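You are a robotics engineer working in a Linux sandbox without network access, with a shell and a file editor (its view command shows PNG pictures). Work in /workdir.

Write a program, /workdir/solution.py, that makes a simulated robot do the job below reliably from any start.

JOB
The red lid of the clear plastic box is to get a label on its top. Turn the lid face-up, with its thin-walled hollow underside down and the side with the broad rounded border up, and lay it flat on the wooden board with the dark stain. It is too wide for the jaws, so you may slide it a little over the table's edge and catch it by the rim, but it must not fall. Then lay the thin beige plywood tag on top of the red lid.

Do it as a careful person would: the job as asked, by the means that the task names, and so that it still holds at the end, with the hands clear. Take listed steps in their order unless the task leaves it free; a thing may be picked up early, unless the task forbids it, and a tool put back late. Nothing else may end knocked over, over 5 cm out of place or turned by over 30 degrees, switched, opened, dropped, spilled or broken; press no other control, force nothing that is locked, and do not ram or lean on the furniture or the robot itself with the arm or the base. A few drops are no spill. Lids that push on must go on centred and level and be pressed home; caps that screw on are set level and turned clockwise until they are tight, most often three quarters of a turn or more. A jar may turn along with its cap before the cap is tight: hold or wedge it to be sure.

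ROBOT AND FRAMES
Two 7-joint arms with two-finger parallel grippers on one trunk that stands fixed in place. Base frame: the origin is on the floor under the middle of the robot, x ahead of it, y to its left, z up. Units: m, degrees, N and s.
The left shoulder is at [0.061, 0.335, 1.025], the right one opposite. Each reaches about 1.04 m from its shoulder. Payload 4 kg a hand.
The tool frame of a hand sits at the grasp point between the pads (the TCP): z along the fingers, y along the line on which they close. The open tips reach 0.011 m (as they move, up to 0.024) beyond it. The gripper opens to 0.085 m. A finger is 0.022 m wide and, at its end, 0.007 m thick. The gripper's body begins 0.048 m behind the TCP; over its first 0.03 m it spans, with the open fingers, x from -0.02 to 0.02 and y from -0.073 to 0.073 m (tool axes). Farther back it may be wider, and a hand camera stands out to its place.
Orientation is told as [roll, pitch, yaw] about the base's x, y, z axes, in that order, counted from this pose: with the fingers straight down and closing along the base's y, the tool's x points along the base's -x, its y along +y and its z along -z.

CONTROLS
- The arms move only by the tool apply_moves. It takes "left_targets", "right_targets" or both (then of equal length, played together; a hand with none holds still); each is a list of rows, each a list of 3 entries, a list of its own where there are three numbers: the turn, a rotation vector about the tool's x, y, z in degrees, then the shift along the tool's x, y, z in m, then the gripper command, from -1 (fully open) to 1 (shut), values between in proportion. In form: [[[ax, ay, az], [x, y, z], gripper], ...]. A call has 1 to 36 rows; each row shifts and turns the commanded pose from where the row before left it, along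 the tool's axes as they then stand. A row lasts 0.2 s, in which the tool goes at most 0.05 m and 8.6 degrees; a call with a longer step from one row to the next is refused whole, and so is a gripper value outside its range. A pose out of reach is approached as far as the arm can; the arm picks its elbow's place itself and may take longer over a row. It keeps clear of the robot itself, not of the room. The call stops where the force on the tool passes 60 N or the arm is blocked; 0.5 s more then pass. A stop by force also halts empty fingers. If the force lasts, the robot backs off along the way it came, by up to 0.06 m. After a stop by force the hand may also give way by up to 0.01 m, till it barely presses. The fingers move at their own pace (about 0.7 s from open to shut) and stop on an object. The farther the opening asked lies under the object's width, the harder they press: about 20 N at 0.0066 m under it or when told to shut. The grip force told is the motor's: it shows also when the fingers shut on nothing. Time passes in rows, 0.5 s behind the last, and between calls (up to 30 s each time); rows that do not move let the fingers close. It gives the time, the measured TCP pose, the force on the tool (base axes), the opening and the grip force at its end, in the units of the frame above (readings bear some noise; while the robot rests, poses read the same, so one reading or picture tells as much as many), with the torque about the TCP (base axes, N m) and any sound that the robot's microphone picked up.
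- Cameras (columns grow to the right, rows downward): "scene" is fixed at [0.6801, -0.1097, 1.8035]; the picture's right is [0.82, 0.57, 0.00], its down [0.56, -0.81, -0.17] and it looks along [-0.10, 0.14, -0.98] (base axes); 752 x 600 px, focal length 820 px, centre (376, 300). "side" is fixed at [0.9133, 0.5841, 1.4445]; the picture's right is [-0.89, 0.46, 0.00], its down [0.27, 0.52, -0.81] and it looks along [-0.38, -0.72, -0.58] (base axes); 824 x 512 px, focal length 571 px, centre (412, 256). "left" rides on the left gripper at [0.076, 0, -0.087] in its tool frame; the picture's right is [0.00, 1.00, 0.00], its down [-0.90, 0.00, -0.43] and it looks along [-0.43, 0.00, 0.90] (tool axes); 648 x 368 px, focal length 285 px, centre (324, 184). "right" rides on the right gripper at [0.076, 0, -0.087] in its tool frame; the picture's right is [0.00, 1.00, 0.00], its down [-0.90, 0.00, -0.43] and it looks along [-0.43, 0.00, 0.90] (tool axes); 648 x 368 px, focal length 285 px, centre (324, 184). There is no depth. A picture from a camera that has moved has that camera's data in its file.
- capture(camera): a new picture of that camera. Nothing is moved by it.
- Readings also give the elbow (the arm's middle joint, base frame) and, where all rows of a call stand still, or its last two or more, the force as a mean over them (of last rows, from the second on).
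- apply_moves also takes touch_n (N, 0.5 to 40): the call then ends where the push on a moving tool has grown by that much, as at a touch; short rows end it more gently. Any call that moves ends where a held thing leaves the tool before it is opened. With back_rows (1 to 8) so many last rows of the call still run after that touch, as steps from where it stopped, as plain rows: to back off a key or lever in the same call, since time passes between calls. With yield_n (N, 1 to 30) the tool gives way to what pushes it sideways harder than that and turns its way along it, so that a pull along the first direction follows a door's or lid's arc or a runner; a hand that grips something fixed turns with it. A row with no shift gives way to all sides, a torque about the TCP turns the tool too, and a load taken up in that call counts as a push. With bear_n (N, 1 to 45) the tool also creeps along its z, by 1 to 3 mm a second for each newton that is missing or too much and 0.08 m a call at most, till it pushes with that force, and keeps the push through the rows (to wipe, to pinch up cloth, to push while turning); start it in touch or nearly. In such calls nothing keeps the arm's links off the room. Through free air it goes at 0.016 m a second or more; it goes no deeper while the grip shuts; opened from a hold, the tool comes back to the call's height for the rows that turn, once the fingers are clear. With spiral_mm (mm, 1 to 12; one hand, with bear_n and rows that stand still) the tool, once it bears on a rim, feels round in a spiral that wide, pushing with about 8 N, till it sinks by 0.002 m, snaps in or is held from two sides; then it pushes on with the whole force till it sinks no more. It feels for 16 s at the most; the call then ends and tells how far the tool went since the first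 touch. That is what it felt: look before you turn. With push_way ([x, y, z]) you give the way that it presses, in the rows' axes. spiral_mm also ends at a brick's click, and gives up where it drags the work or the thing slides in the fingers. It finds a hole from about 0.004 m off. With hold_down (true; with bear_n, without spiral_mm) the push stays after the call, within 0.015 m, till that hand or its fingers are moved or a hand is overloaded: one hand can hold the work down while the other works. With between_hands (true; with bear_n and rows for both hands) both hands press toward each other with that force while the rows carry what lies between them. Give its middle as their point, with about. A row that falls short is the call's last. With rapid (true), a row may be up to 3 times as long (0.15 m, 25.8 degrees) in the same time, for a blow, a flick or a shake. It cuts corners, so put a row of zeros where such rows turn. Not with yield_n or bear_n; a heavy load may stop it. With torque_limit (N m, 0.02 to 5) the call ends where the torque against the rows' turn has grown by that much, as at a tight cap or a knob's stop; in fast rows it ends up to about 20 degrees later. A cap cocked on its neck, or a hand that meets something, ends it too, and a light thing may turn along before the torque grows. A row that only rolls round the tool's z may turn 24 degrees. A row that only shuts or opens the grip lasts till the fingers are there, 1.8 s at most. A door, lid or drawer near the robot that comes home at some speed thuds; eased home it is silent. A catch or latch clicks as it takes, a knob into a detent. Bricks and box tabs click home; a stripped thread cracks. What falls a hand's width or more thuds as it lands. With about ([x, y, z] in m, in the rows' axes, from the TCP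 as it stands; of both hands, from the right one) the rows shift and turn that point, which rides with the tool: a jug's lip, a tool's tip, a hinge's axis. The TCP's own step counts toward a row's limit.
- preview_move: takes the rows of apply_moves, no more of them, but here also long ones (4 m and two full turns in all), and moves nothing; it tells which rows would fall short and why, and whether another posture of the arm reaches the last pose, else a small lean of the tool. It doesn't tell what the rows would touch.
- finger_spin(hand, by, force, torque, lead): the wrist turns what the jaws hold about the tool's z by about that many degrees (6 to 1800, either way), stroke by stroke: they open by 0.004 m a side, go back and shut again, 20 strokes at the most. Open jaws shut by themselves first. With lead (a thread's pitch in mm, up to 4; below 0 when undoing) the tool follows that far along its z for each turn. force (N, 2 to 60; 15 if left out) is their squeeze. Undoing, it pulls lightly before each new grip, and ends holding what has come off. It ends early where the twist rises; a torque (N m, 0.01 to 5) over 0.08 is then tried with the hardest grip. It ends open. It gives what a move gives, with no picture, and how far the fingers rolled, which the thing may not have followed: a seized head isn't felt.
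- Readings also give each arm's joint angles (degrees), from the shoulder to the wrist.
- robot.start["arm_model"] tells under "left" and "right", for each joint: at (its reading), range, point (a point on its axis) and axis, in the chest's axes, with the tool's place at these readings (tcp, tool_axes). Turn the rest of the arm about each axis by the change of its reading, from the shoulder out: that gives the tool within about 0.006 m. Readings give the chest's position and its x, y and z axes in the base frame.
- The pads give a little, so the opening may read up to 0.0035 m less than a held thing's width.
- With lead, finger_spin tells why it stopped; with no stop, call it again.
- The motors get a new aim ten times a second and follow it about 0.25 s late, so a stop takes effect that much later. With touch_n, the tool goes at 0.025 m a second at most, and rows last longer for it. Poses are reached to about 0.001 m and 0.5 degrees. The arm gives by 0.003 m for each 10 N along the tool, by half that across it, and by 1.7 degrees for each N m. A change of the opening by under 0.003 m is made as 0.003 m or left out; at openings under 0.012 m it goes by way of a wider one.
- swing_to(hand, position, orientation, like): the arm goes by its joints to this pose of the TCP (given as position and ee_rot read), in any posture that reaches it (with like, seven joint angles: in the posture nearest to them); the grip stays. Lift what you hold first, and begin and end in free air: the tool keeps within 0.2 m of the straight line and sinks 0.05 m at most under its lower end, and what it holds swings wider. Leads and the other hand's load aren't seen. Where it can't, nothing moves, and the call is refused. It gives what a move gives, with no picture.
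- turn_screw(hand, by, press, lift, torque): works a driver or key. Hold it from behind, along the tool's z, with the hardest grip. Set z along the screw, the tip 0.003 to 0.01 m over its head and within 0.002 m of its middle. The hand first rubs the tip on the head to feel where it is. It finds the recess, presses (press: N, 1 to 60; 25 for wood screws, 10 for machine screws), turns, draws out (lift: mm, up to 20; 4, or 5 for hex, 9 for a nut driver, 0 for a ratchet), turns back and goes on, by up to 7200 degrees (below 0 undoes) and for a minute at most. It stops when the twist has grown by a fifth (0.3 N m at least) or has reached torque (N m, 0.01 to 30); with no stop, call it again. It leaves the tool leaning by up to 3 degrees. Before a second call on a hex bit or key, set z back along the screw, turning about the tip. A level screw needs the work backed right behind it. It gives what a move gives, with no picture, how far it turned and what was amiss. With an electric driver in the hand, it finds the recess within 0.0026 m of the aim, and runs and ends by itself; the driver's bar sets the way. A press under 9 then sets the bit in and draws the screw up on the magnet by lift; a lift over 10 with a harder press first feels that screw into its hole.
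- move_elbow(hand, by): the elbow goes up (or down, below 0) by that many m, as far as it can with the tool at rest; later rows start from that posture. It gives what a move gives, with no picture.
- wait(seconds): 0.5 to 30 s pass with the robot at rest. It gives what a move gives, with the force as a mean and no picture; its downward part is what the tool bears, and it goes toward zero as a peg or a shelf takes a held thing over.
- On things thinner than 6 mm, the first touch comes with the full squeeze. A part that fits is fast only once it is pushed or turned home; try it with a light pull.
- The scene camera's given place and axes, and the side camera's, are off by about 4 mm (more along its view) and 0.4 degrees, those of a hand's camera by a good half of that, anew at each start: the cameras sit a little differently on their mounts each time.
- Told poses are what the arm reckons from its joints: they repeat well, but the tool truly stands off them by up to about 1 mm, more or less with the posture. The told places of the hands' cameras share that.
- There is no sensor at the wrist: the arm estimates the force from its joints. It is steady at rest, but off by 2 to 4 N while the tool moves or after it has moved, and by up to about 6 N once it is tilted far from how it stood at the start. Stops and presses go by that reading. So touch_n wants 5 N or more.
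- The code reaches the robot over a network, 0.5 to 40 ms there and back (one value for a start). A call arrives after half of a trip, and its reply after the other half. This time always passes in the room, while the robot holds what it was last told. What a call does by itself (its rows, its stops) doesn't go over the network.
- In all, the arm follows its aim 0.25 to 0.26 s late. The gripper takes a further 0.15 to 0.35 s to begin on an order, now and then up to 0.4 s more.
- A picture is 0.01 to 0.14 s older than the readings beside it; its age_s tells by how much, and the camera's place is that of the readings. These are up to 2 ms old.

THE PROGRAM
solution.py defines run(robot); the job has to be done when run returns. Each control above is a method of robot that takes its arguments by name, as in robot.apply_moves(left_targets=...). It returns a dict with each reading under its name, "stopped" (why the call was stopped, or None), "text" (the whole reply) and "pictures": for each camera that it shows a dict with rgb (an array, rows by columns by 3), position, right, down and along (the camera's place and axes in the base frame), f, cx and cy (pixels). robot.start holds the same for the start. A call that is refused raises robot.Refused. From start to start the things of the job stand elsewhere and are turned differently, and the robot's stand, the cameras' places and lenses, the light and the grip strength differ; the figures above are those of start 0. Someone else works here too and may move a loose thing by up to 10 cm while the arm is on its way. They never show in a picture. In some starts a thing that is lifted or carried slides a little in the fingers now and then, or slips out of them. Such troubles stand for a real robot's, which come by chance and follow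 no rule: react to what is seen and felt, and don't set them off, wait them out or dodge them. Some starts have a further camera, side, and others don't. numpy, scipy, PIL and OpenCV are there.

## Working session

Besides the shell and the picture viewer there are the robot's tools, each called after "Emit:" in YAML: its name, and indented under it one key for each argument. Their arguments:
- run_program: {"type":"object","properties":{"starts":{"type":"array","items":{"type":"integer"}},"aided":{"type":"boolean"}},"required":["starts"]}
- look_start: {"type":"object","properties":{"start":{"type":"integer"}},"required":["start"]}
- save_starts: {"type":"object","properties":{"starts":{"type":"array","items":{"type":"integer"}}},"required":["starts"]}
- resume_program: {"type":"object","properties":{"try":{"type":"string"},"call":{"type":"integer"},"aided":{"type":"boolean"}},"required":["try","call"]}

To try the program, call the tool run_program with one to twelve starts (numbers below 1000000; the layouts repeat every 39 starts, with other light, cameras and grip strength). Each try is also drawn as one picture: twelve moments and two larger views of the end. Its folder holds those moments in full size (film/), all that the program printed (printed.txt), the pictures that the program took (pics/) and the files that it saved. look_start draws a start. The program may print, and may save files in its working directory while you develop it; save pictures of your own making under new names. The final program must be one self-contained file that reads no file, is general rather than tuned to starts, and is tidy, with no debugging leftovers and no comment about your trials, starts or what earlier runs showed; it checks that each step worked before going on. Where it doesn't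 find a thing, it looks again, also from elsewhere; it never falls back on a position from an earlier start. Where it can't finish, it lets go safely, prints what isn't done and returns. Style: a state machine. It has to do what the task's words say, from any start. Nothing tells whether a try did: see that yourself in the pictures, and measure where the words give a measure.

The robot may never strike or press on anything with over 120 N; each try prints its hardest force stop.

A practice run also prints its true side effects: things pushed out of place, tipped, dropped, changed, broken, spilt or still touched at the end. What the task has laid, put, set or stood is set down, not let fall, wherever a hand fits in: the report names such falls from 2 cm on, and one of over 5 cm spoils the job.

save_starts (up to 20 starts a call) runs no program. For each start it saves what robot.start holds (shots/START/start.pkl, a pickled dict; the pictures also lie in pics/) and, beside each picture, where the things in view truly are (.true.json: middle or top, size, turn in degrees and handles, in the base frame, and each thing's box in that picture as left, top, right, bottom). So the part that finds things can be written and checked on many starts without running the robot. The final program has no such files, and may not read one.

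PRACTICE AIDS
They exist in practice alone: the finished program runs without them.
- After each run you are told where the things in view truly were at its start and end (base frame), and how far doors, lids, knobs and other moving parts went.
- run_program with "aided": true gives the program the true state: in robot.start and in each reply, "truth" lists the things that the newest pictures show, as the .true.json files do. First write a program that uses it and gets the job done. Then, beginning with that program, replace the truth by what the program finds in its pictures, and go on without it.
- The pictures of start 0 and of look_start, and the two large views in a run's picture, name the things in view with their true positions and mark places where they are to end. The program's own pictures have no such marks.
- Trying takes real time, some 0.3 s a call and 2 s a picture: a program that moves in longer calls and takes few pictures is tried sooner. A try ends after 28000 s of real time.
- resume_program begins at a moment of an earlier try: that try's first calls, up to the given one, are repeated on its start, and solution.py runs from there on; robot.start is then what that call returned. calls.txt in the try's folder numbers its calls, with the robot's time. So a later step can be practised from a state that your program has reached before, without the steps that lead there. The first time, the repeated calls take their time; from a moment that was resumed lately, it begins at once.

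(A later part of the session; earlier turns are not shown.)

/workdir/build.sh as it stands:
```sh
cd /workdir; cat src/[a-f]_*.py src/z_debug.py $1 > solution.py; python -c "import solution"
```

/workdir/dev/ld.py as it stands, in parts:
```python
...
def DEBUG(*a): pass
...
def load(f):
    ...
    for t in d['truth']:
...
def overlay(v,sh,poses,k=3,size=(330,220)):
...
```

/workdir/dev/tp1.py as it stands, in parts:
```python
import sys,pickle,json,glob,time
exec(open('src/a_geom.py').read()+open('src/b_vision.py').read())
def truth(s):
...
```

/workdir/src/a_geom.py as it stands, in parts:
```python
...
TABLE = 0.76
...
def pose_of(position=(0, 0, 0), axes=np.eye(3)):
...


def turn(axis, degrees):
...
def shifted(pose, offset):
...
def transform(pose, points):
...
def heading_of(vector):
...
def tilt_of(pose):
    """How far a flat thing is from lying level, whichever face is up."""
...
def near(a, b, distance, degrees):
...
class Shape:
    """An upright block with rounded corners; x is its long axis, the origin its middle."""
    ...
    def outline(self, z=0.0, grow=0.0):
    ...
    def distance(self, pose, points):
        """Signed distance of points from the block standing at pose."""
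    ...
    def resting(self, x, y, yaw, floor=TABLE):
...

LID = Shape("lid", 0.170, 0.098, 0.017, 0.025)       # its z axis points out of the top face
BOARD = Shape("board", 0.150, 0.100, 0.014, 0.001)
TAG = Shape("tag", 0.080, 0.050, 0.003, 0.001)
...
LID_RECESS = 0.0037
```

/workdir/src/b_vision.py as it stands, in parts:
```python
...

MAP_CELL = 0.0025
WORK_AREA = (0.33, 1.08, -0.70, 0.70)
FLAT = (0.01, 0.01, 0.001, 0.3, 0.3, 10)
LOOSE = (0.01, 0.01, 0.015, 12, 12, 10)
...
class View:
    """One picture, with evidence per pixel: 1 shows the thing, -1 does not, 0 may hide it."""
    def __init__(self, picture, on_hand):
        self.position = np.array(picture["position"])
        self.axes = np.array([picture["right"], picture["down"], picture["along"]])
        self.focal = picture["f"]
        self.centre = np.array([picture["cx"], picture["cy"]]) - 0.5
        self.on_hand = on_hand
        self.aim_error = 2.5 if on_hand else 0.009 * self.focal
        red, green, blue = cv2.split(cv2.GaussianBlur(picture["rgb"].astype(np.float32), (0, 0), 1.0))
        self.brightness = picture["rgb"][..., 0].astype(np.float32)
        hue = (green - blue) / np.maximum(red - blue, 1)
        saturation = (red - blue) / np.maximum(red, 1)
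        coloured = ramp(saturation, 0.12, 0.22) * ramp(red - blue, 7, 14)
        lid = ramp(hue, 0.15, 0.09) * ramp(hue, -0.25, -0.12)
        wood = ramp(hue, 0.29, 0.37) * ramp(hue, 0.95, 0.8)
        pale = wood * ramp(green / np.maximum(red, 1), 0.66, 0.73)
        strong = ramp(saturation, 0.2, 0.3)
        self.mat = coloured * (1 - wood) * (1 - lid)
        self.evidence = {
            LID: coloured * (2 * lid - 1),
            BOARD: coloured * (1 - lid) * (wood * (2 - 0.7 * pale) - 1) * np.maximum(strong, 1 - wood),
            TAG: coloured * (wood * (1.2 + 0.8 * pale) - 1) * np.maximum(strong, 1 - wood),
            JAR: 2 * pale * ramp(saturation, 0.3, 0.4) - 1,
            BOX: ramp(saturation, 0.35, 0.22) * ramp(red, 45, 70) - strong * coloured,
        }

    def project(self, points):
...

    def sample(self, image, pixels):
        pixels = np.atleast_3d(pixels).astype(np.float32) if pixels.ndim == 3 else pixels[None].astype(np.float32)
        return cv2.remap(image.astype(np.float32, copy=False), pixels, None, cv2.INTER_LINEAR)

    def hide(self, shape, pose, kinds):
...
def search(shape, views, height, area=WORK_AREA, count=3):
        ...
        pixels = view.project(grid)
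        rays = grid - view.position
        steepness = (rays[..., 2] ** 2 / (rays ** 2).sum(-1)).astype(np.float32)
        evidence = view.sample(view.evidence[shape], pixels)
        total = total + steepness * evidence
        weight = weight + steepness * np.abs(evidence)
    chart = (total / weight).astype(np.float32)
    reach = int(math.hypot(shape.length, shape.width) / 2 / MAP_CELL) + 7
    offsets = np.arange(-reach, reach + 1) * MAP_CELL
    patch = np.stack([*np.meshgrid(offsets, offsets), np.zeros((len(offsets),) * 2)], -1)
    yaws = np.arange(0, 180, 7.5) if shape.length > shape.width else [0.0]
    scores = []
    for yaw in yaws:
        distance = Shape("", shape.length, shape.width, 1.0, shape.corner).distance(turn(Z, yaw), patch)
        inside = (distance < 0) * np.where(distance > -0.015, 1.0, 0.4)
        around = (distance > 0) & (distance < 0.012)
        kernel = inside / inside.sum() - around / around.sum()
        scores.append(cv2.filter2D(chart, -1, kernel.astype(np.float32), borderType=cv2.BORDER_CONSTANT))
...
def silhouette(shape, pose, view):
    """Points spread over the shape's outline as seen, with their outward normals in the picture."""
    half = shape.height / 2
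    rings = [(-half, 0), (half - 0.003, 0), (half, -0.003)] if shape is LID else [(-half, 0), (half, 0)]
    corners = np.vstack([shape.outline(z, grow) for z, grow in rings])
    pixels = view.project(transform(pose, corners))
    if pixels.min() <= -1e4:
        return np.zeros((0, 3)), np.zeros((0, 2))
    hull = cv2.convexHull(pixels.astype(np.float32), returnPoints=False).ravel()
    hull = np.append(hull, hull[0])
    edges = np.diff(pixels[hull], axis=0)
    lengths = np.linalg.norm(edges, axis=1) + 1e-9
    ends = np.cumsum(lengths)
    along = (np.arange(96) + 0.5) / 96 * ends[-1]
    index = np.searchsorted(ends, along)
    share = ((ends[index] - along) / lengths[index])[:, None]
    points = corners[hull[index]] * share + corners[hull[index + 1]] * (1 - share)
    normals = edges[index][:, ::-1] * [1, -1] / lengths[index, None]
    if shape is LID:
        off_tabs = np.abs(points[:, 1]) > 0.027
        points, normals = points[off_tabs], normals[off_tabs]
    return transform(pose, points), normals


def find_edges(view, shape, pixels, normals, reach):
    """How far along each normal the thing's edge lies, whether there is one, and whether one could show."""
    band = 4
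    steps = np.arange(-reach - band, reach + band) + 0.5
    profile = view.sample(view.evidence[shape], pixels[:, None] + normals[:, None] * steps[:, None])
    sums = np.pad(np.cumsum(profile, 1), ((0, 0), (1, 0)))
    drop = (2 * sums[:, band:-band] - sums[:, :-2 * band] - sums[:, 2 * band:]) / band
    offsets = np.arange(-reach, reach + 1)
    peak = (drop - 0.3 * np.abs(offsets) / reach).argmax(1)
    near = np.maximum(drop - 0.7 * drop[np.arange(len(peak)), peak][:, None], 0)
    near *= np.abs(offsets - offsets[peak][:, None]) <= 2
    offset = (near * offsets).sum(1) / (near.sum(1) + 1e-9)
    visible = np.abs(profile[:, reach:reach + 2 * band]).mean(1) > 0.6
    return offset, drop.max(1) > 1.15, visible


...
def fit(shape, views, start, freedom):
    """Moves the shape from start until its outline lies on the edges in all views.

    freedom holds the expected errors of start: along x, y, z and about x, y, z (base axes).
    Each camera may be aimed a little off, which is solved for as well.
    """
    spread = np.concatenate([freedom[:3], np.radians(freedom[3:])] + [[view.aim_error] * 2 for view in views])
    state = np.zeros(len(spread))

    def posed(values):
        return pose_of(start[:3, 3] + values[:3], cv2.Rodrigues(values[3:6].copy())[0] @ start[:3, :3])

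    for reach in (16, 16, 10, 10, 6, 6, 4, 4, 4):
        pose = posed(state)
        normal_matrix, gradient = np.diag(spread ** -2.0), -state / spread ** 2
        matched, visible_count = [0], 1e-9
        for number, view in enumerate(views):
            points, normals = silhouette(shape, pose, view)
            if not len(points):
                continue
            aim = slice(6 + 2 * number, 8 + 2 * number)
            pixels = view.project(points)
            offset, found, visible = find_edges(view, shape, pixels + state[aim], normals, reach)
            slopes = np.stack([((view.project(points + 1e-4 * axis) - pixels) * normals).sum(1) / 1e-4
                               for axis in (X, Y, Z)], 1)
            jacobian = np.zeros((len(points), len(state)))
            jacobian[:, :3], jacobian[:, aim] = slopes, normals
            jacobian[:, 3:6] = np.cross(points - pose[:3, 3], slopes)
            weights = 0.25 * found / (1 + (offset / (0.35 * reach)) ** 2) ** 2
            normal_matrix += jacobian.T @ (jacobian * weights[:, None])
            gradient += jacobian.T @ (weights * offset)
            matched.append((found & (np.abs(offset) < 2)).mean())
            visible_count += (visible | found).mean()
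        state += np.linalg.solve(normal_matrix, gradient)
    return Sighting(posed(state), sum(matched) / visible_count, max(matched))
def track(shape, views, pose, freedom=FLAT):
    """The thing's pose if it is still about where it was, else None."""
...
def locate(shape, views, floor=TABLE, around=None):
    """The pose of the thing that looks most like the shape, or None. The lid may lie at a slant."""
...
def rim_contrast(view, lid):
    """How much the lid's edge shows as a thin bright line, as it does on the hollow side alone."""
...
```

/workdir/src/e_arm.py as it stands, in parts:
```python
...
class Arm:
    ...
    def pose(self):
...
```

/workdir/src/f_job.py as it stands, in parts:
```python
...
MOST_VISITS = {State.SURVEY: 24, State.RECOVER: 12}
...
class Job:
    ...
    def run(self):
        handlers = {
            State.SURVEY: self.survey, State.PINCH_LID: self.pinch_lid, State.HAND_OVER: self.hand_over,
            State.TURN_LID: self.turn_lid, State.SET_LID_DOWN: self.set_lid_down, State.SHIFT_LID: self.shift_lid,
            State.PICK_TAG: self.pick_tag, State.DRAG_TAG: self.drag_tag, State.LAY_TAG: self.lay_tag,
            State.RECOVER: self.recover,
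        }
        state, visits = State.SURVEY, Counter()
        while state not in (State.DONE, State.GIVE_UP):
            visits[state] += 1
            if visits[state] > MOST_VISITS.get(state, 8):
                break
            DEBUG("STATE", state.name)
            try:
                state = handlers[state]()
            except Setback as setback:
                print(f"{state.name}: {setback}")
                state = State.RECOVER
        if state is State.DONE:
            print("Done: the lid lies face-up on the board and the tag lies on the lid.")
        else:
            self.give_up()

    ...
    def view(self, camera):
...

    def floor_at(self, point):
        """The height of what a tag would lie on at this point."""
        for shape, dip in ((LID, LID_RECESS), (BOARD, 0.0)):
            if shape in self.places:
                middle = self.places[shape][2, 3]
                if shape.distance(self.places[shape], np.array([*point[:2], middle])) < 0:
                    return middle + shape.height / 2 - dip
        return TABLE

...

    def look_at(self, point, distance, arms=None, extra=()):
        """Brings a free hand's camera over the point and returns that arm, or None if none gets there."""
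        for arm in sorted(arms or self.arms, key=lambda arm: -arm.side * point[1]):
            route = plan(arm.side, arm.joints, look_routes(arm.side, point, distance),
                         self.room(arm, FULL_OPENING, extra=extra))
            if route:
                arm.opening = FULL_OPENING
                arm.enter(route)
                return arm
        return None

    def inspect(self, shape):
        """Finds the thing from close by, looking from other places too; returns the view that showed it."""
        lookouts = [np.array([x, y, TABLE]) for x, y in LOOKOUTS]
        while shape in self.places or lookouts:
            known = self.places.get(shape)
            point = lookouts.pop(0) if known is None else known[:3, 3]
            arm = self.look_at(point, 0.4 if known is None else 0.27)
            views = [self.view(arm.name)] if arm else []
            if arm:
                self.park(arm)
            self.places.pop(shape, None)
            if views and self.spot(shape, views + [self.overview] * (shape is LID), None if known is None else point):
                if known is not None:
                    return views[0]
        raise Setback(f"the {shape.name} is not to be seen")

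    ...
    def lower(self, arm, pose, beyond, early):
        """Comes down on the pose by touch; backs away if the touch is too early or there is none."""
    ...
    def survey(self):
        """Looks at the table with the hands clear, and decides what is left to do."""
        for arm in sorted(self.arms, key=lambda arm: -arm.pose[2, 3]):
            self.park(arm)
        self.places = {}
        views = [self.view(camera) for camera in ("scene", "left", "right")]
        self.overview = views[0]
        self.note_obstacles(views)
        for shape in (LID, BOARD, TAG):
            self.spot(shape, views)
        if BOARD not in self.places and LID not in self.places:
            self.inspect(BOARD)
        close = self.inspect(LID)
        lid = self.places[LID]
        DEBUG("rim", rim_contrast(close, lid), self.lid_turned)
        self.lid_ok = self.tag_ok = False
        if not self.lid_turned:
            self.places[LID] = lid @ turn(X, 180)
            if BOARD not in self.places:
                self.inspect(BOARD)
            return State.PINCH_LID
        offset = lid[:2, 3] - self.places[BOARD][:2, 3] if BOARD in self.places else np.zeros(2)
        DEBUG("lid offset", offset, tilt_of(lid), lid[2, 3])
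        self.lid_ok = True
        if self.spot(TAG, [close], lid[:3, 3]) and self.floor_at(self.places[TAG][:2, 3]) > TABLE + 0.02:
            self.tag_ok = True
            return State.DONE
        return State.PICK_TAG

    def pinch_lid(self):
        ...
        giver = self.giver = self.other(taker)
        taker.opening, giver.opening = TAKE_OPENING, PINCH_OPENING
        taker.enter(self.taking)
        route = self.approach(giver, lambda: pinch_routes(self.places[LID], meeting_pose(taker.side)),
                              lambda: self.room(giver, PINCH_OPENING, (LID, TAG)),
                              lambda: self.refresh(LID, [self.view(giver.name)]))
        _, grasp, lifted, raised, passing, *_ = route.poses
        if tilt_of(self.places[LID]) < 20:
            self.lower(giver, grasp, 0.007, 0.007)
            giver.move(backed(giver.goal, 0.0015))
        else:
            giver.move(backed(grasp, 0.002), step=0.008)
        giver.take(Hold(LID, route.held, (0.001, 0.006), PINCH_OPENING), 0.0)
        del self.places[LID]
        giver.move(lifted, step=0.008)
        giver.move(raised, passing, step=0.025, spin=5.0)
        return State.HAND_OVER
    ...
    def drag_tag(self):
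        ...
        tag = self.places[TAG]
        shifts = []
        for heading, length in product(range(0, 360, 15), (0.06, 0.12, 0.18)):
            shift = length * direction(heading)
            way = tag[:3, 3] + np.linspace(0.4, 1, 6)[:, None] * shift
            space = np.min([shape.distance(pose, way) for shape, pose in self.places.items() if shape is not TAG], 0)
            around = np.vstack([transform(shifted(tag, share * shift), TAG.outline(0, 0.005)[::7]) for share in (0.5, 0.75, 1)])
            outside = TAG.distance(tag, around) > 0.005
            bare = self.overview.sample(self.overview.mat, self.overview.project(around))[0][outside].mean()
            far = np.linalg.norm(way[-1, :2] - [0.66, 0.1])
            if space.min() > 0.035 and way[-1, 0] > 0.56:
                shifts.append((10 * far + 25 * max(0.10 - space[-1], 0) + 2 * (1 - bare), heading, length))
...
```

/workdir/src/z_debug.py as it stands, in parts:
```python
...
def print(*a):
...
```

```bash
cd /workdir; python - <<'E'
s=open('src/b_vision.py').read()
s=s.replace('''        self.brightness = picture["rgb"][..., 0].astype(np.float32)
''','''        self.brightness, sharp_green, _ = cv2.split(picture["rgb"].astype(np.float32))
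        self.contrast = {LID: self.brightness - 1.5 * sharp_green, BOARD: sharp_green, TAG: sharp_green}
''')
s=s.replace('''        pixels = np.atleast_3d(pixels).astype(np.float32) if pixels.ndim == 3 else pixels[None].astype(np.float32)
        return cv2.remap(image.astype(np.float32, copy=False), pixels, None, cv2.INTER_LINEAR)
''','''        places = pixels.reshape(-1, *pixels.shape[-2:]).astype(np.float32)
        return cv2.remap(image, places, None, cv2.INTER_LINEAR).reshape(pixels.shape[:-1])
''')
a=s.index("    offsets = np.arange(-reach, reach + 1)\n    peak"); b=s.index("    visible = np.abs")
s=s[:a]+'''    rough = (drop - 0.3 * np.abs(np.arange(-reach, reach + 1)) / reach).argmax(1) - reach
    fine = np.arange(-4.5, 2.1, 0.5)
    line = pixels[:, None] + normals[:, None] * (rough[:, None] + fine)[..., None]
    contrast = sum(view.sample(view.contrast[shape], line + aside * normals[:, None, ::-1] * [1, -1]) for aside in (-1, 0, 1))
    fall = contrast[:, :-3] - contrast[:, 3:]
    fall = np.maximum(fall - 0.6 * fall.max(1, keepdims=True), 0) + 1e-6
    offset = rough + fall @ (fine[:-3] + 0.75) / fall.sum(1)
'''+s[b:]
open('src/b_vision.py','w').write(s)
s=open('src/f_job.py').read()
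s=s.replace("self.overview.project(around))[0][outside]","self.overview.project(around))[outside]")
open('src/f_job.py','w').write(s)
E
cat > dev/t4.py <<'E'
exec(open('dev/ld.py').read())
def tr(s):
    th={}
    for f in glob.glob(f'/workdir/shots/{s}/pics/*.true.json'):
        for t in json.load(open(f))['things']:
            if t['size'][0]==0.17: return pose_of(t['centre'])@turn(Z,t['yaw'])@turn(X,t['tilt']),t['tilt']
# residual of the edges against the model, by place on the outline
import collections
for name,items in (('scene',[(View(pickle.load(open(f'shots/{s}/start.pkl','rb'))['pictures']['scene'],False),tr(s)[0]) for s in range(39) if tr(s)[1]==180]),
                   ('hand',[(lambda v,T:(v,T[LID]))(*load('runs/013_start2/cap%03d.pkl'%i)) for i in(3,4)])):
  B=collections.defaultdict(list)
  for v,T in items:
    g=fit(LID,[v],T,(0.03,0.03,1e-4,.01,.01,3)); v.aim_error=1e-3
    g=fit(LID,[v],T,(0.03,0.03,1e-4,.01,.01,3))
    P,N=silhouette(LID,g.pose,v); o,f,_=find_edges(v,LID,v.project(P),N,4); L=np.abs(transform(np.linalg.inv(g.pose),P))
    mm=np.linalg.norm(T[:3,3]-v.position)/v.focal*1000
    for l,oo in zip(L[f],o[f]): B[round(l[0],2)].append(oo*mm)
  print(name,{k:round(float(np.median(B[k])),2) for k in sorted(B)})
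for i in(3,4):
    v,T=load('runs/013_start2/cap%03d.pkl'%i); g=fit(LID,[v],T[LID],LOOSE); print(g.pose[:3,3]-T[LID][:3,3],tilt_of(g.pose),g.support)
E
python dev/t4.py
```

```text
scene {np.float64(0.0): -0.18, np.float64(0.01): -0.11, np.float64(0.02): 0.14, np.float64(0.03): 0.01, np.float64(0.04): -0.36, np.float64(0.05): -0.11, np.float64(0.06): -0.78, np.float64(0.07): -1.83, np.float64(0.08): -2.76}
hand {np.float64(0.0): 0.52, np.float64(0.01): 0.81, np.float64(0.02): 0.94, np.float64(0.03): 1.25, np.float64(0.04): 0.71, np.float64(0.05): 1.08, np.float64(0.06): 0.24, np.float64(0.07): -1.03, np.float64(0.08): -1.18}
[ 0.001 -0.002  0.002] 7.873403138321977 0.74666666592
[0.001 0.001 0.001] 3.779016043600212 0.8115942020163831
```

```bash
cd /workdir; cat > dev/t5.py <<'E'
exec(open('dev/t4.py').read().split('# residual')[0])
items=[(View(pickle.load(open(f'shots/{s}/start.pkl','rb'))['pictures']['scene'],False),tr(s)[0]) for s in range(0,39,2) if tr(s)[1]==180]
hand=[(lambda v,T:(v,T[LID]))(*load('runs/013_start2/cap%03d.pkl'%i)) for i in(3,4,8,9)]
LID0=LID
for L,C in product((0.166,0.168,0.170),(0.026,0.028,0.030,0.032)):
  LID=Shape('lid',L,0.098,0.017,C); out=[]
  for it in(items,hand):
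    E=[];tl=[]
    for v,T in it:
        v.evidence[LID]=v.evidence[LID0]; v.contrast[LID]=v.contrast[LID0]
        g=fit(LID,[v],T,(0.03,0.03,1e-4,.01,.01,3)); v.aim_error=1e-3
        g=fit(LID,[v],T,(0.03,0.03,1e-4,.01,.01,3))
        P,N=silhouette(LID,g.pose,v); o,f,_=find_edges(v,LID,v.project(P),N,4); E+=list(o[f])
        if it is hand: g=fit(LID,[v],T,LOOSE); tl.append((round(1000*(g.pose[2,3]-T[2,3]),1),round(tilt_of(g.pose),1)))
    out+=['%.2f %.2f'%(np.mean(E),np.mean(np.abs(E))),np.array(tl).tolist()]
  print(L,C,*out)
E
python dev/t5.py
```

```text
0.166 0.026 -0.33 0.78 [] 0.88 1.14 [[3.6, 5.6], [2.2, 0.8], [3.5, 5.1], [3.1, 1.6]]
0.166 0.028 -0.17 0.71 [] 0.98 1.12 [[4.4, 4.1], [3.3, 0.5], [4.5, 4.2], [3.6, 0.6]]
0.166 0.03 0.01 0.67 [] 1.19 1.28 [[5.8, 2.6], [4.2, 0.7], [6.1, 2.0], [3.9, 0.6]]
0.166 0.032 0.20 0.75 [] 1.10 1.26 [[7.4, 0.5], [4.2, 2.0], [7.4, 0.4], [4.2, 1.1]]
0.168 0.026 -0.48 0.87 [] 0.60 1.14 [[2.5, 6.6], [1.8, 1.4], [2.2, 6.7], [2.9, 1.9]]
0.168 0.028 -0.32 0.78 [] 0.89 1.14 [[3.3, 5.5], [2.5, 0.7], [3.5, 5.5], [3.2, 0.6]]
0.168 0.03 -0.15 0.69 [] 1.07 1.17 [[4.8, 4.7], [3.4, 0.3], [4.6, 4.0], [3.6, 0.1]]
0.168 0.032 0.03 0.70 [] 1.10 1.22 [[6.1, 1.8], [3.7, 0.9], [5.8, 2.3], [4.0, 0.5]]
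0.17 0.026 -0.65 1.03 [] 0.28 1.31 [[1.3, 7.8], [1.2, 2.8], [0.5, 8.3], [2.5, 3.4]]
0.17 0.028 -0.49 0.88 [] 0.66 1.15 [[2.2, 7.0], [2.1, 1.7], [2.5, 6.8], [2.8, 2.0]]
0.17 0.03 -0.29 0.76 [] 0.89 1.15 [[3.7, 6.0], [2.2, 0.3], [3.6, 5.4], [3.4, 0.9]]
0.17 0.032 -0.13 0.70 [] 1.07 1.18 [[4.8, 3.9], [3.7, 0.4], [4.7, 4.4], [3.7, 0.3]]
```

```bash
cd /workdir; python - <<'E'
s=open('src/a_geom.py').read()
s=s.replace('Shape("lid", 0.170, 0.098, 0.017, 0.025)','Shape("lid", 0.168, 0.098, 0.017, 0.030)')
open('src/a_geom.py','w').write(s)
s=open('src/f_job.py').read()
a=s.index("    def floor_at"); b=s.index("    def look_at")
s=s[:a]+'''    def floor_under(self, shape, point):
        """The height of what the thing lies on if its middle is at this point."""
        for below, dip in ((LID, LID_RECESS), (BOARD, 0.0))[(TAG, LID, BOARD).index(shape):]:
            if below in self.places:
                middle = self.places[below][2, 3]
                if below.distance(self.places[below], np.array([*point[:2], middle])) < 0:
                    return middle + below.height / 2 - dip
        return TABLE

    def spot(self, shape, views, around=None):
        """Notes where the views show the thing, and tells whether they do."""
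        pose = locate(shape, views, TABLE if around is None else self.floor_under(shape, around), around)
        if pose is not None:
            DEBUG("free", pose)
            floor = self.floor_under(shape, pose[:2, 3])
            if tilt_of(pose) < 5:
                pose = shape.resting(*pose[:2, 3], heading_of(pose[:3, 0]), floor)
            elif floor == TABLE:
                pose = shifted(pose, (TABLE - transform(pose, shape.outline(-shape.height / 2, -0.002))[:, 2].min()) * Z)
            pose = track(shape, views, pose)
        if pose is not None:
            self.places[shape] = pose
            DEBUG("spot", shape.name, pose)
        return pose is not None

'''+s[b:]
s=s.replace("if views and self.spot(shape, views + [self.overview] * (shape is LID), None if known is None else point):","if views and self.spot(shape, views, None if known is None else point):")
s=s.replace("for shape in (LID, BOARD, TAG):\n            self.spot(shape, views)","for shape in (BOARD, LID, TAG):\n            self.spot(shape, views)")
s=s.replace('''        close = self.inspect(LID)
        lid = self.places[LID]
''','''        rough = self.places.get(LID)
        close = self.inspect(LID)
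        if rough is not None and near(rough, self.places[LID], 0.025, 181):
            self.spot(LID, views + [close], rough[:3, 3])
        lid = self.places[LID]
''')
s=s.replace("self.floor_at(self.places[TAG][:2, 3])","self.floor_under(TAG, self.places[TAG][:2, 3])")
s=s.replace("self.lower(giver, grasp, 0.007, 0.007)","self.lower(giver, grasp, 0.008, 0.007)")
s=s.replace("visits[state] > MOST_VISITS.get(state, 8)","visits[state] > MOST_VISITS.get(state, 3)")
open('src/f_job.py','w').write(s)
E
sh build.sh
```

```text
(no output)
```

Emit:
run_program:
  starts: [2]
  aided: true

```text
start 2: the program ran to its end; ended at 1614 s after 541 calls; force stops 0; side effects: none; picture: runs/014_start2/film.png
truly, at the start (base frame, m): lid middle [0.753, -0.1, 0.768], turned -92.0 degrees; brown wooden board middle [0.508, 0.165, 0.767], turned -45.0 degrees; plywood tag middle [0.77, 0.093, 0.761], turned 139.0 degrees
truly, at the end (base frame, m): lid middle [0.508, 0.163, 0.782], turned -70.0 degrees; brown wooden board middle [0.508, 0.165, 0.767], turned -45.0 degrees; plywood tag middle [0.77, 0.093, 0.761], turned 139.0 degrees; lidded box middle [0.584, -0.168, 0.79], turned 127.0 degrees
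truly, parts that move: block pair turns from 0 (shut) to 16 (open) degrees: 0.1 at the start, 0.1 to 0.1 on the way, 0.1 at the end; block pair turns from 0 (shut) to 16 (open) degrees: 0.1 at the start, 0.1 to 0.1 on the way, 0.1 at the end; block pair turns from 0 (shut) to 16 (open) degrees: 0.1 at the start, 0.1 to 0.1 on the way, 0.1 at the end; block pair turns from 0 (shut) to 16 (open) degrees: 0.1 at the start, 0.1 to 0.1 on the way, 0.1 at the end; block pair turns from 0 (shut) to 16 (open) degrees: 0.1 at the start, 0.1 to 0.1 on the way, 0.1 at the end; block pair turns from 0 (shut) to 16 (open) degrees: 0 at the start, 0 to 0 on the way, 0 at the end; block pair turns from 0 (shut) to 16 (open) degrees: 0 at the start, 0 to 0 on the way, 0 at the end; block pair turns from 0 (shut) to 16 (open) degrees: 0 at the start, 0 to 0 on the way, 0 at the end
SURVEY: the lid is not to be seen
SURVEY: the lid is not to be seen
SURVEY: the lid is not to be seen
SURVEY: the lid is not to be seen
SURVEY: the lid is not to be seen
SURVEY: the lid is not to be seen
SURVEY: the lid is not to be seen
SURVEY: the lid is not to be seen
SURVEY: the lid is not to be seen
SURVEY: the lid is not to be seen
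SURVEY: the lid is not to be seen
SURVEY: the lid is not to be seen
SURVEY: the lid is not to be seen
Not done: the lid does not lie face-up and flat on the board.
Not done: the tag does not lie on the lid.
```

```bash
cd /workdir; grep -v -e "^locate" -e "truth" -e "^obst" -e "^swing" runs/014_start2/log.txt | cut -c1-150 | head -120
```

```text
STATE SURVEY
free [0.5106 0.1656 0.7667 yaw 135.0 tilt 0.1]
spot board [0.5105 0.1657 0.7667 yaw 135.0 tilt 0.1]
free [0.7575 -0.0965 0.7684 yaw 87.7 tilt 1.2]
spot lid [0.7577 -0.0972 0.7684 yaw 87.5 tilt 0.0]
free [0.7746 0.0952 0.7616 yaw 139.2 tilt 0.1]
spot tag [0.7741 0.0949 0.7616 yaw 139.1 tilt 0.1]
free [0.7533 -0.1022 0.7754 yaw 87.5 tilt 4.7]
spot lid [0.7522 -0.1017 0.7696 yaw 87.1 tilt 0.0]
free [0.7534 -0.0997 0.7766 yaw 87.2 tilt 2.0]
spot lid [0.7536 -0.1008 0.7694 yaw 87.3 tilt 0.0]
rim 0.3713 False
STATE PINCH_LID
route right 0.4  [0.7550 -0.1836 0.7925 yaw -2.7 tilt 170.0]
track lid [0.7554 -0.1022 0.7704 yaw 87.7 tilt 179.9]
stop right stopped in row 23 (right hand): the force on the tool changed by as much as was asked; the commanded pose now lies on the row's line, as fa
touch short -0.0013
take lid 0.0033 33.1
STATE HAND_OVER
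hold [0.6014 0.0181 0.9083 yaw 109.3 tilt 179.2] (0.002676,1.001)
take lid 0.0168 37.9
STATE TURN_LID
STATE SET_LID_DOWN
route left 0.13 direct [0.4805 0.2480 0.8368 yaw 20.0 tilt 108.0]
hold [0.5102 0.1663 0.8587 yaw 109.0 tilt 17.8] (0.002556,0.925)
track board [0.5099 0.1648 0.7667 yaw 135.2 tilt 0.1]
STATE SURVEY
free [0.5101 0.1628 0.7865 yaw 109.8 tilt 4.2]
spot lid [0.5096 0.1659 0.7695 yaw 109.4 tilt 0.0]
free [0.7746 0.0953 0.7616 yaw 139.2 tilt 0.1]
spot tag [0.7743 0.0950 0.7616 yaw 139.2 tilt 0.1]
free [0.5081 0.1624 0.7879 yaw 110.1 tilt 3.5]
free [0.5087 0.1628 0.7838 yaw 109.7 tilt 4.1]
spot lid [0.5085 0.1644 0.7688 yaw 108.3 tilt 0.0]
free [0.5080 0.1627 0.7876 yaw 110.0 tilt 3.3]
free [0.5077 0.1638 0.7846 yaw 110.6 tilt 4.6]
spot lid [0.5051 0.1627 0.7687 yaw 110.9 tilt 0.0]
free [0.5081 0.1625 0.7876 yaw 110.2 tilt 3.2]
PRINT SURVEY: the lid is not to be seen
STATE RECOVER
STATE SURVEY
free [0.5094 0.1633 0.7872 yaw 109.7 tilt 3.4]
spot lid [0.5087 0.1666 0.7695 yaw 109.4 tilt 0.0]
free [0.7744 0.0952 0.7616 yaw 139.2 tilt 0.1]
spot tag [0.7740 0.0949 0.7616 yaw 139.1 tilt 0.1]
free [0.5083 0.1618 0.7878 yaw 110.1 tilt 3.5]
free [0.5084 0.1626 0.7847 yaw 109.8 tilt 4.0]
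spot lid [0.5084 0.1642 0.7687 yaw 108.5 tilt 0.0]
free [0.5081 0.1625 0.7878 yaw 110.1 tilt 3.2]
free [0.5075 0.1635 0.7837 yaw 110.7 tilt 5.0]
spot lid [0.5054 0.1625 0.7686 yaw 110.9 tilt 0.0]
free [0.5080 0.1625 0.7877 yaw 110.1 tilt 3.1]
PRINT SURVEY: the lid is not to be seen
STATE RECOVER
STATE SURVEY
free [0.5096 0.1632 0.7866 yaw 109.8 tilt 3.5]
spot lid [0.5087 0.1662 0.7695 yaw 109.4 tilt 0.0]
free [0.7745 0.0953 0.7616 yaw 139.2 tilt 0.1]
spot tag [0.7741 0.0950 0.7616 yaw 139.1 tilt 0.1]
free [0.5084 0.1615 0.7880 yaw 110.1 tilt 4.1]
free [0.5086 0.1625 0.7850 yaw 109.8 tilt 3.5]
spot lid [0.5086 0.1644 0.7687 yaw 108.5 tilt 0.0]
free [0.5083 0.1619 0.7877 yaw 110.2 tilt 3.2]
free [0.5075 0.1631 0.7833 yaw 110.7 tilt 4.1]
spot lid [0.5052 0.1627 0.7686 yaw 110.8 tilt 0.0]
free [0.5083 0.1621 0.7878 yaw 110.2 tilt 3.8]
PRINT SURVEY: the lid is not to be seen
STATE RECOVER
STATE SURVEY
free [0.5097 0.1630 0.7865 yaw 109.7 tilt 3.6]
spot lid [0.5088 0.1659 0.7695 yaw 109.4 tilt 0.0]
free [0.7746 0.0954 0.7616 yaw 139.2 tilt 0.1]
spot tag [0.7742 0.0951 0.7616 yaw 139.1 tilt 0.1]
free [0.5083 0.1618 0.7874 yaw 110.1 tilt 3.9]
free [0.5087 0.1626 0.7845 yaw 109.9 tilt 3.9]
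spot lid [0.5083 0.1642 0.7688 yaw 108.3 tilt 0.0]
free [0.5082 0.1625 0.7880 yaw 110.1 tilt 4.1]
free [0.5077 0.1635 0.7839 yaw 110.7 tilt 4.7]
spot lid [0.5052 0.1625 0.7687 yaw 110.9 tilt 0.0]
free [0.5078 0.1628 0.7880 yaw 110.0 tilt 3.9]
PRINT SURVEY: the lid is not to be seen
STATE RECOVER
STATE SURVEY
free [0.5098 0.1628 0.7871 yaw 109.7 tilt 4.6]
spot lid [0.5094 0.1660 0.7695 yaw 109.4 tilt 0.0]
free [0.7745 0.0952 0.7616 yaw 139.1 tilt 0.1]
spot tag [0.7741 0.0949 0.7616 yaw 139.1 tilt 0.1]
free [0.5082 0.1624 0.7885 yaw 110.0 tilt 4.3]
free [0.5085 0.1627 0.7846 yaw 109.9 tilt 3.4]
spot lid [0.5083 0.1641 0.7688 yaw 108.3 tilt 0.0]
free [0.5081 0.1629 0.7875 yaw 110.0 tilt 2.9]
free [0.5074 0.1628 0.7844 yaw 110.8 tilt 3.4]
spot lid [0.5052 0.1626 0.7686 yaw 110.7 tilt 0.0]
free [0.5082 0.1627 0.7885 yaw 110.1 tilt 3.9]
PRINT SURVEY: the lid is not to be seen
STATE RECOVER
STATE SURVEY
free [0.5099 0.1631 0.7864 yaw 109.7 tilt 3.5]
spot lid [0.5090 0.1659 0.7695 yaw 109.3 tilt 0.0]
free [0.7746 0.0951 0.7616 yaw 139.1 tilt 0.1]
spot tag [0.7742 0.0948 0.7616 yaw 139.1 tilt 0.1]
free [0.5085 0.1616 0.7880 yaw 110.2 tilt 4.1]
free [0.5086 0.1626 0.7844 yaw 109.8 tilt 3.6]
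spot lid [0.5084 0.1645 0.7688 yaw 108.6 tilt 0.0]
free [0.5080 0.1623 0.7878 yaw 110.0 tilt 3.5]
free [0.5076 0.1637 0.7849 yaw 110.6 tilt 3.7]
spot lid [0.5051 0.1627 0.7687 yaw 110.9 tilt 0.0]
free [0.5082 0.1630 0.7884 yaw 110.0 tilt 3.9]
PRINT SURVEY: the lid is not to be seen
STATE RECOVER
STATE SURVEY
free [0.5099 0.1629 0.7867 yaw 109.8 tilt 4.1]
spot lid [0.5092 0.1661 0.7695 yaw 109.4 tilt 0.0]
free [0.7744 0.0952 0.7616 yaw 139.2 tilt 0.1]
spot tag [0.7740 0.0949 0.7616 yaw 139.1 tilt 0.1]
free [0.5081 0.1621 0.7874 yaw 110.0 tilt 2.5]
free [0.5081 0.1629 0.7848 yaw 109.9 tilt 3.3]
spot lid [0.5081 0.1646 0.7687 yaw 108.6 tilt 0.0]
free [0.5081 0.1622 0.7880 yaw 110.0 tilt 3.7]
free [0.5076 0.1631 0.7838 yaw 110.6 tilt 4.5]
```

```bash
cd /workdir/runs/014_start2; ls -l --time-style=full-iso cap00*.pkl cap01[0-5].pkl log.txt film.png solution.py pics/00*.png | awk '{print $7,$9}' | tr '\n' ' '; ls cap* | wc -l; head -75 calls.txt | cut -c1-60 | paste - - ; nproc; uptime
```

```text
10:04:14.625829530 cap000.pkl 10:04:15.593617792 cap001.pkl 10:04:16.353525027 cap002.pkl 10:04:44.930067334 cap003.pkl 10:06:23.998279739 cap004.pkl 10:07:10.369588075 cap005.pkl 10:07:11.666110427 cap006.pkl 10:08:23.007345252 cap007.pkl 10:08:24.264726100 cap008.pkl 10:10:01.087348836 cap009.pkl 10:10:01.792209247 cap010.pkl 10:10:02.494584375 cap011.pkl 10:10:17.141087922 cap012.pkl 10:10:45.224715668 cap013.pkl 10:11:15.097902248 cap014.pkl 10:11:45.693775164 cap015.pkl 00:00:00.000000000 film.png 11:21:58.945046345 log.txt 00:00:00.000000000 pics/000_left.png 00:00:00.000000000 pics/000_right.png 00:00:00.000000000 pics/000_scene.png 00:00:00.000000000 pics/000_side.png 00:00:00.000000000 pics/009_scene.png 10:02:18.710786899 solution.py 165
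1 1.0 s apply_moves	2 16.1 s swing_to
3 17.0 s apply_moves	4 18.0 s apply_moves
5 33.1 s swing_to	6 34.0 s apply_moves
7 34.0 s capture	8 34.1 s capture
9 34.1 s capture	10 41.8 s apply_moves
11 41.8 s capture	12 48.4 s apply_moves
13 51.5 s apply_moves	14 62.8 s swing_to
15 64.3 s apply_moves	16 71.4 s apply_moves
17 71.4 s capture	18 72.4 s apply_moves
19 77.6 s apply_moves	20 78.6 s apply_moves
21 79.9 s apply_moves	22 81.2 s apply_moves
23 84.0 s apply_moves	24 84.0 s capture
25 84.0 s capture	26 85.0 s apply_moves
27 86.5 s apply_moves	28 88.0 s apply_moves
29 89.3 s apply_moves	30 91.7 s apply_moves
31 95.1 s apply_moves	32 101.1 s apply_moves
33 103.2 s apply_moves	34 103.3 s capture
35 103.3 s capture	36 104.3 s apply_moves
37 108.2 s apply_moves	38 109.5 s apply_moves
39 111.9 s apply_moves	40 114.6 s apply_moves
41 115.9 s apply_moves	42 116.9 s apply_moves
43 124.4 s swing_to	44 125.3 s apply_moves
45 127.4 s apply_moves	46 137.6 s swing_to
47 138.5 s apply_moves	48 138.5 s capture
49 138.6 s capture	50 138.6 s capture
51 144.7 s apply_moves	52 144.7 s capture
53 149.8 s apply_moves	54 156.3 s apply_moves
55 156.3 s capture	56 162.7 s apply_moves
57 168.1 s apply_moves	58 168.1 s capture
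59 173.3 s apply_moves	60 179.3 s apply_moves
61 179.4 s capture	62 185.3 s apply_moves
63 191.2 s apply_moves	64 191.2 s capture
65 196.8 s apply_moves	66 202.2 s apply_moves
67 202.3 s capture	68 207.4 s apply_moves
69 213.2 s apply_moves	70 213.2 s capture
71 218.8 s apply_moves	72 224.8 s apply_moves
73 224.8 s capture	74 230.6 s apply_moves
75 236.9 s apply_moves	
2
 11:24:45 up  3:40,  0 users,  load average: 0.11, 0.03, 0.01
```

```bash
cd /workdir; cat > dev/t6.py <<'E'
exec(open('dev/ld.py').read())
R=[]
for i in (0,1,2,3,4,5,7,9,10,11,12,13,14,15,16,17,18):
    v,T=load('runs/014_start2/cap%03d.pkl'%i)
    if LID not in T: continue
    g=fit(LID,[v],T[LID],FLAT); b=fit(BOARD,[v],T[BOARD],FLAT) if BOARD in T else g
    print(i,v.on_hand,'up' if T[LID][2,2]>0 else 'hollow','d%.2f'%np.linalg.norm(v.position-T[LID][:3,3]),'rim %.2f'%rim_contrast(v,g.pose),'lid %.2f %.2f'%(g.support,g.seen),'board %.2f %.2f'%(b.support,b.seen))
    if i in(7,9,12): R.append(overlay(v,BOARD,[b.pose],k=3,size=(300,180)))
cv2.imwrite('v/a.jpg',np.vstack(R))
E
python dev/t6.py
```

```text
0 False hollow d1.11 rim 0.04 lid 1.00 1.00 board 1.00 0.92
1 True hollow d0.71 rim 0.06 lid 0.88 0.84 board 0.97 0.93
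2 True hollow d0.61 rim 0.19 lid 0.97 0.97 board 0.67 0.52
3 True hollow d0.27 rim 0.37 lid 0.88 0.88 board 1.00 0.12
4 True hollow d0.21 rim 0.35 lid 0.91 0.85 board 0.00 0.00
5 True hollow d0.16 rim 0.10 lid 0.94 0.58 board 0.60 0.03
7 True up d0.29 rim -0.00 lid 0.68 0.68 board 0.77 0.10
9 False up d1.12 rim 0.08 lid 1.00 1.00 board 0.79 0.23
10 True up d0.48 rim 0.02 lid 0.99 0.99 board 0.71 0.25
11 True up d0.67 rim 0.05 lid 0.92 0.80 board 0.50 0.12
12 True up d0.26 rim 0.04 lid 0.85 0.85 board 0.78 0.22
13 True up d0.40 rim 0.06 lid 0.93 0.75 board 0.75 0.19
14 True up d0.26 rim 0.04 lid 0.87 0.87 board 0.74 0.21
15 True up d0.46 rim 0.00 lid 0.25 0.01 board 0.89 0.08
16 True up d0.40 rim 0.06 lid 0.87 0.70 board 0.76 0.20
17 True up d0.26 rim 0.04 lid 0.87 0.87 board 0.81 0.23
18 True up d0.61 rim 0.00 lid 0.92 0.14 board 1.00 0.02
```

View /workdir/v/a.jpg

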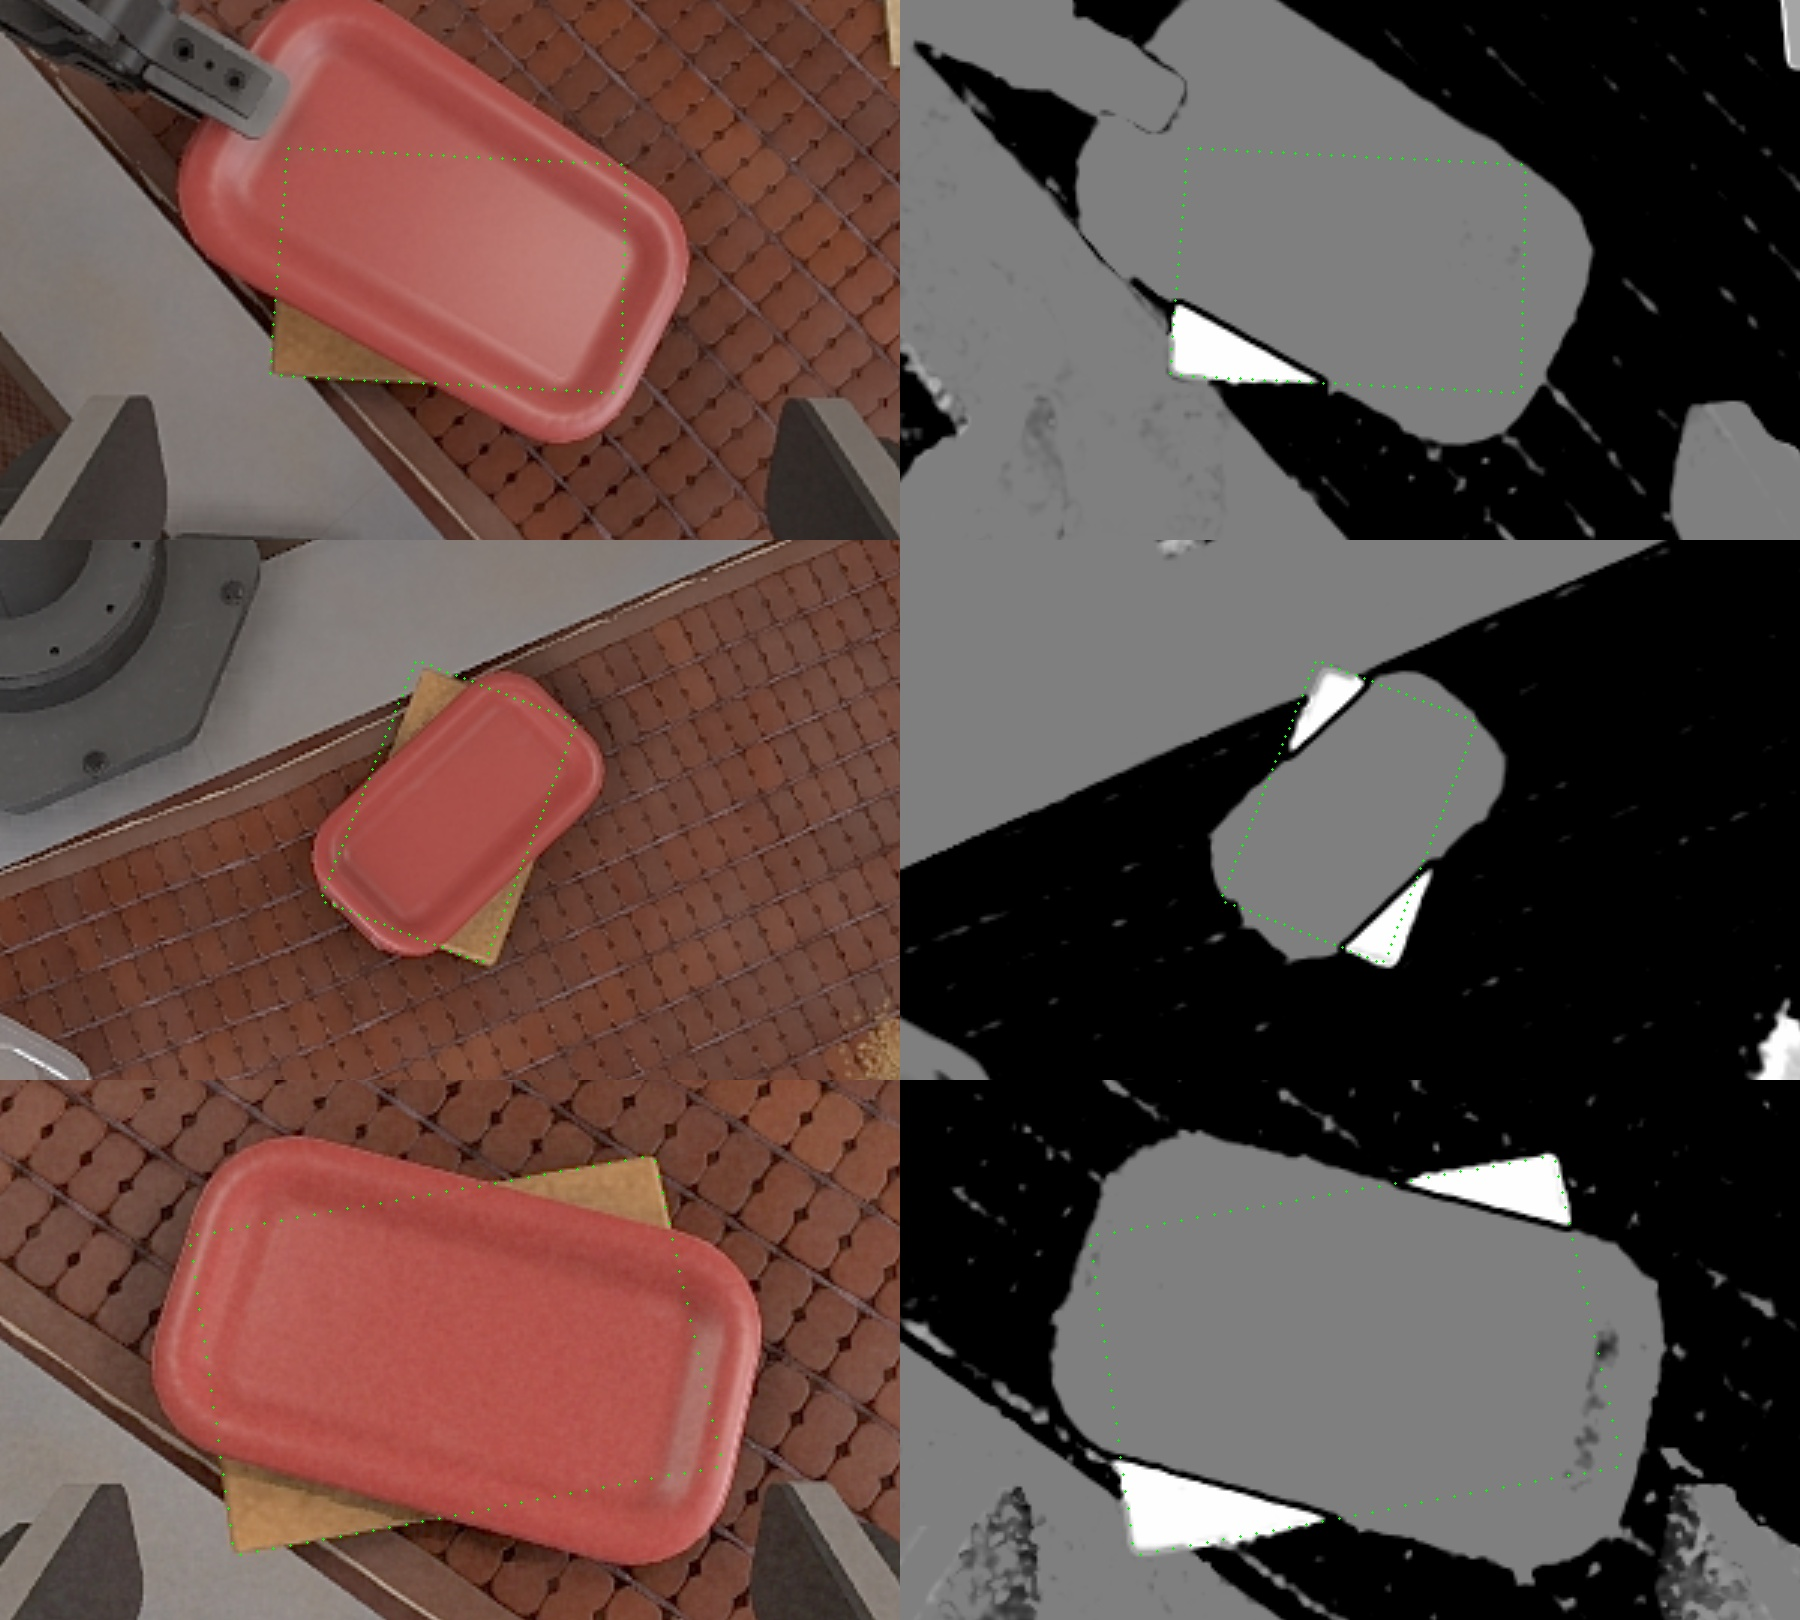

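```bash
cd /workdir; python - <<'E'
s=open('src/b_vision.py').read()
s=s.replace('''        self.on_hand = on_hand
        self.aim_error = 2.5 if on_hand else 0.009 * self.focal
''','''        self.mounting_error = (0.002, 0.004) if on_hand else (0.004, 0.007)
''')
s=s.replace('''    def sample(self''','''    def aim_error(self, point):
        """By how many pixels the camera's mounting may displace the point."""
        offset, angle = self.mounting_error
        return self.focal * math.hypot(offset / np.linalg.norm(point - self.position), angle)

    def sample(self''')
s=s.replace('''    Each camera may be aimed a little off, which is solved for as well.
    """
    spread = np.concatenate([freedom[:3], np.radians(freedom[3:])] + [[view.aim_error] * 2 for view in views])
''','''    Each camera may be aimed a little off and may swell outlines, which is solved for as well.
    """
    flaws = [[view.aim_error(start[:3, 3])] * 2 + [0.7] for view in views]
    spread = np.concatenate([freedom[:3], np.radians(freedom[3:]), *flaws])
''')
s=s.replace('''            aim = slice(6 + 2 * number, 8 + 2 * number)
''','''            aim, swell = slice(6 + 3 * number, 8 + 3 * number), 8 + 3 * number
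''')
s=s.replace("find_edges(view, shape, pixels + state[aim], normals, reach)","find_edges(view, shape, pixels + state[aim] + state[swell] * normals,\n                                                normals, reach)")
s=s.replace("jacobian[:, :3], jacobian[:, aim] = slopes, normals","jacobian[:, :3], jacobian[:, aim], jacobian[:, swell] = slopes, normals, 1")
s=s.replace("rings = [(-half, 0), (half - 0.003, 0), (half, -0.003)] if","rings = RINGS if")
s=s.replace("MAP_CELL = 0.0025","RINGS = [(-0.0085, 0), (0.0055, 0), (0.0085, -0.003)]\nMAP_CELL = 0.0025")
open('src/b_vision.py','w').write(s)
E
sed -i "s/v.rgb=d/v.on_hand=d['cam']!='scene'; v.rgb=d/" dev/ld.py
cat > dev/t7.py <<'E'
exec(open('dev/ld.py').read())
D={i:load('runs/014_start2/cap%03d.pkl'%i) for i in (0,1,2,3,4,9,10,11,12,13,14,16)}
for RINGS in ([(-0.0085, 0), (0.0055, 0), (0.0085, -0.003)],[(-0.0085, 0), (0.002, 0), (0.006,-0.002),(0.0085, -0.006)],[(-0.0085, 0), (0.0, 0), (0.005,-0.0025),(0.0085, -0.008)],[(-0.0085, 0), (-0.002, 0), (0.005,-0.004),(0.0085, -0.009)]):
    out=''
    for S in ((0,1,2),(0,1,2,3),(3,),(4,),(0,1,2,4),(9,10,11),(9,10,11,12),(12,),(13,),(16,)):
        T=D[S[0]][1][LID]; g=fit(LID,[D[i][0] for i in S],T,LOOSE); out+=' | %4.1f %3.1f %.2f'%(1000*(g.pose[2,3]-T[2,3]),tilt_of(g.pose),g.support)
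    print(out)
E
python dev/t7.py
```

```text
 |  4.1 2.2 0.92 |  4.4 1.5 0.93 |  4.0 3.2 0.88 |  3.6 0.5 0.89 |  3.4 0.5 0.92 |  5.5 4.7 0.98 |  6.7 4.1 0.99 |  7.0 4.2 0.97 |  2.5 4.1 0.97 |  5.1 2.7 0.98
 |  3.4 1.2 0.94 |  3.8 0.9 0.93 |  4.0 3.2 0.88 |  3.6 0.6 0.89 |  3.4 0.1 0.94 |  6.9 4.2 0.99 |  9.2 3.6 0.98 | 10.8 4.3 0.99 |  5.2 4.7 1.00 |  9.3 2.5 0.97
 |  2.9 0.7 0.92 |  3.3 1.2 0.92 |  4.0 3.2 0.88 |  3.6 0.8 0.89 |  3.3 0.4 0.92 |  7.9 4.0 0.99 | 10.7 3.3 0.98 | 12.9 4.9 0.99 |  6.8 4.3 1.00 | 10.9 2.3 0.98
 |  2.2 1.5 0.92 |  2.8 1.9 0.92 |  4.0 3.2 0.88 |  3.6 0.9 0.87 |  3.3 0.9 0.93 |  9.3 3.5 0.97 | 12.6 3.3 0.98 | 14.6 4.6 0.99 |  8.4 4.6 1.00 | 13.0 2.5 0.98
```

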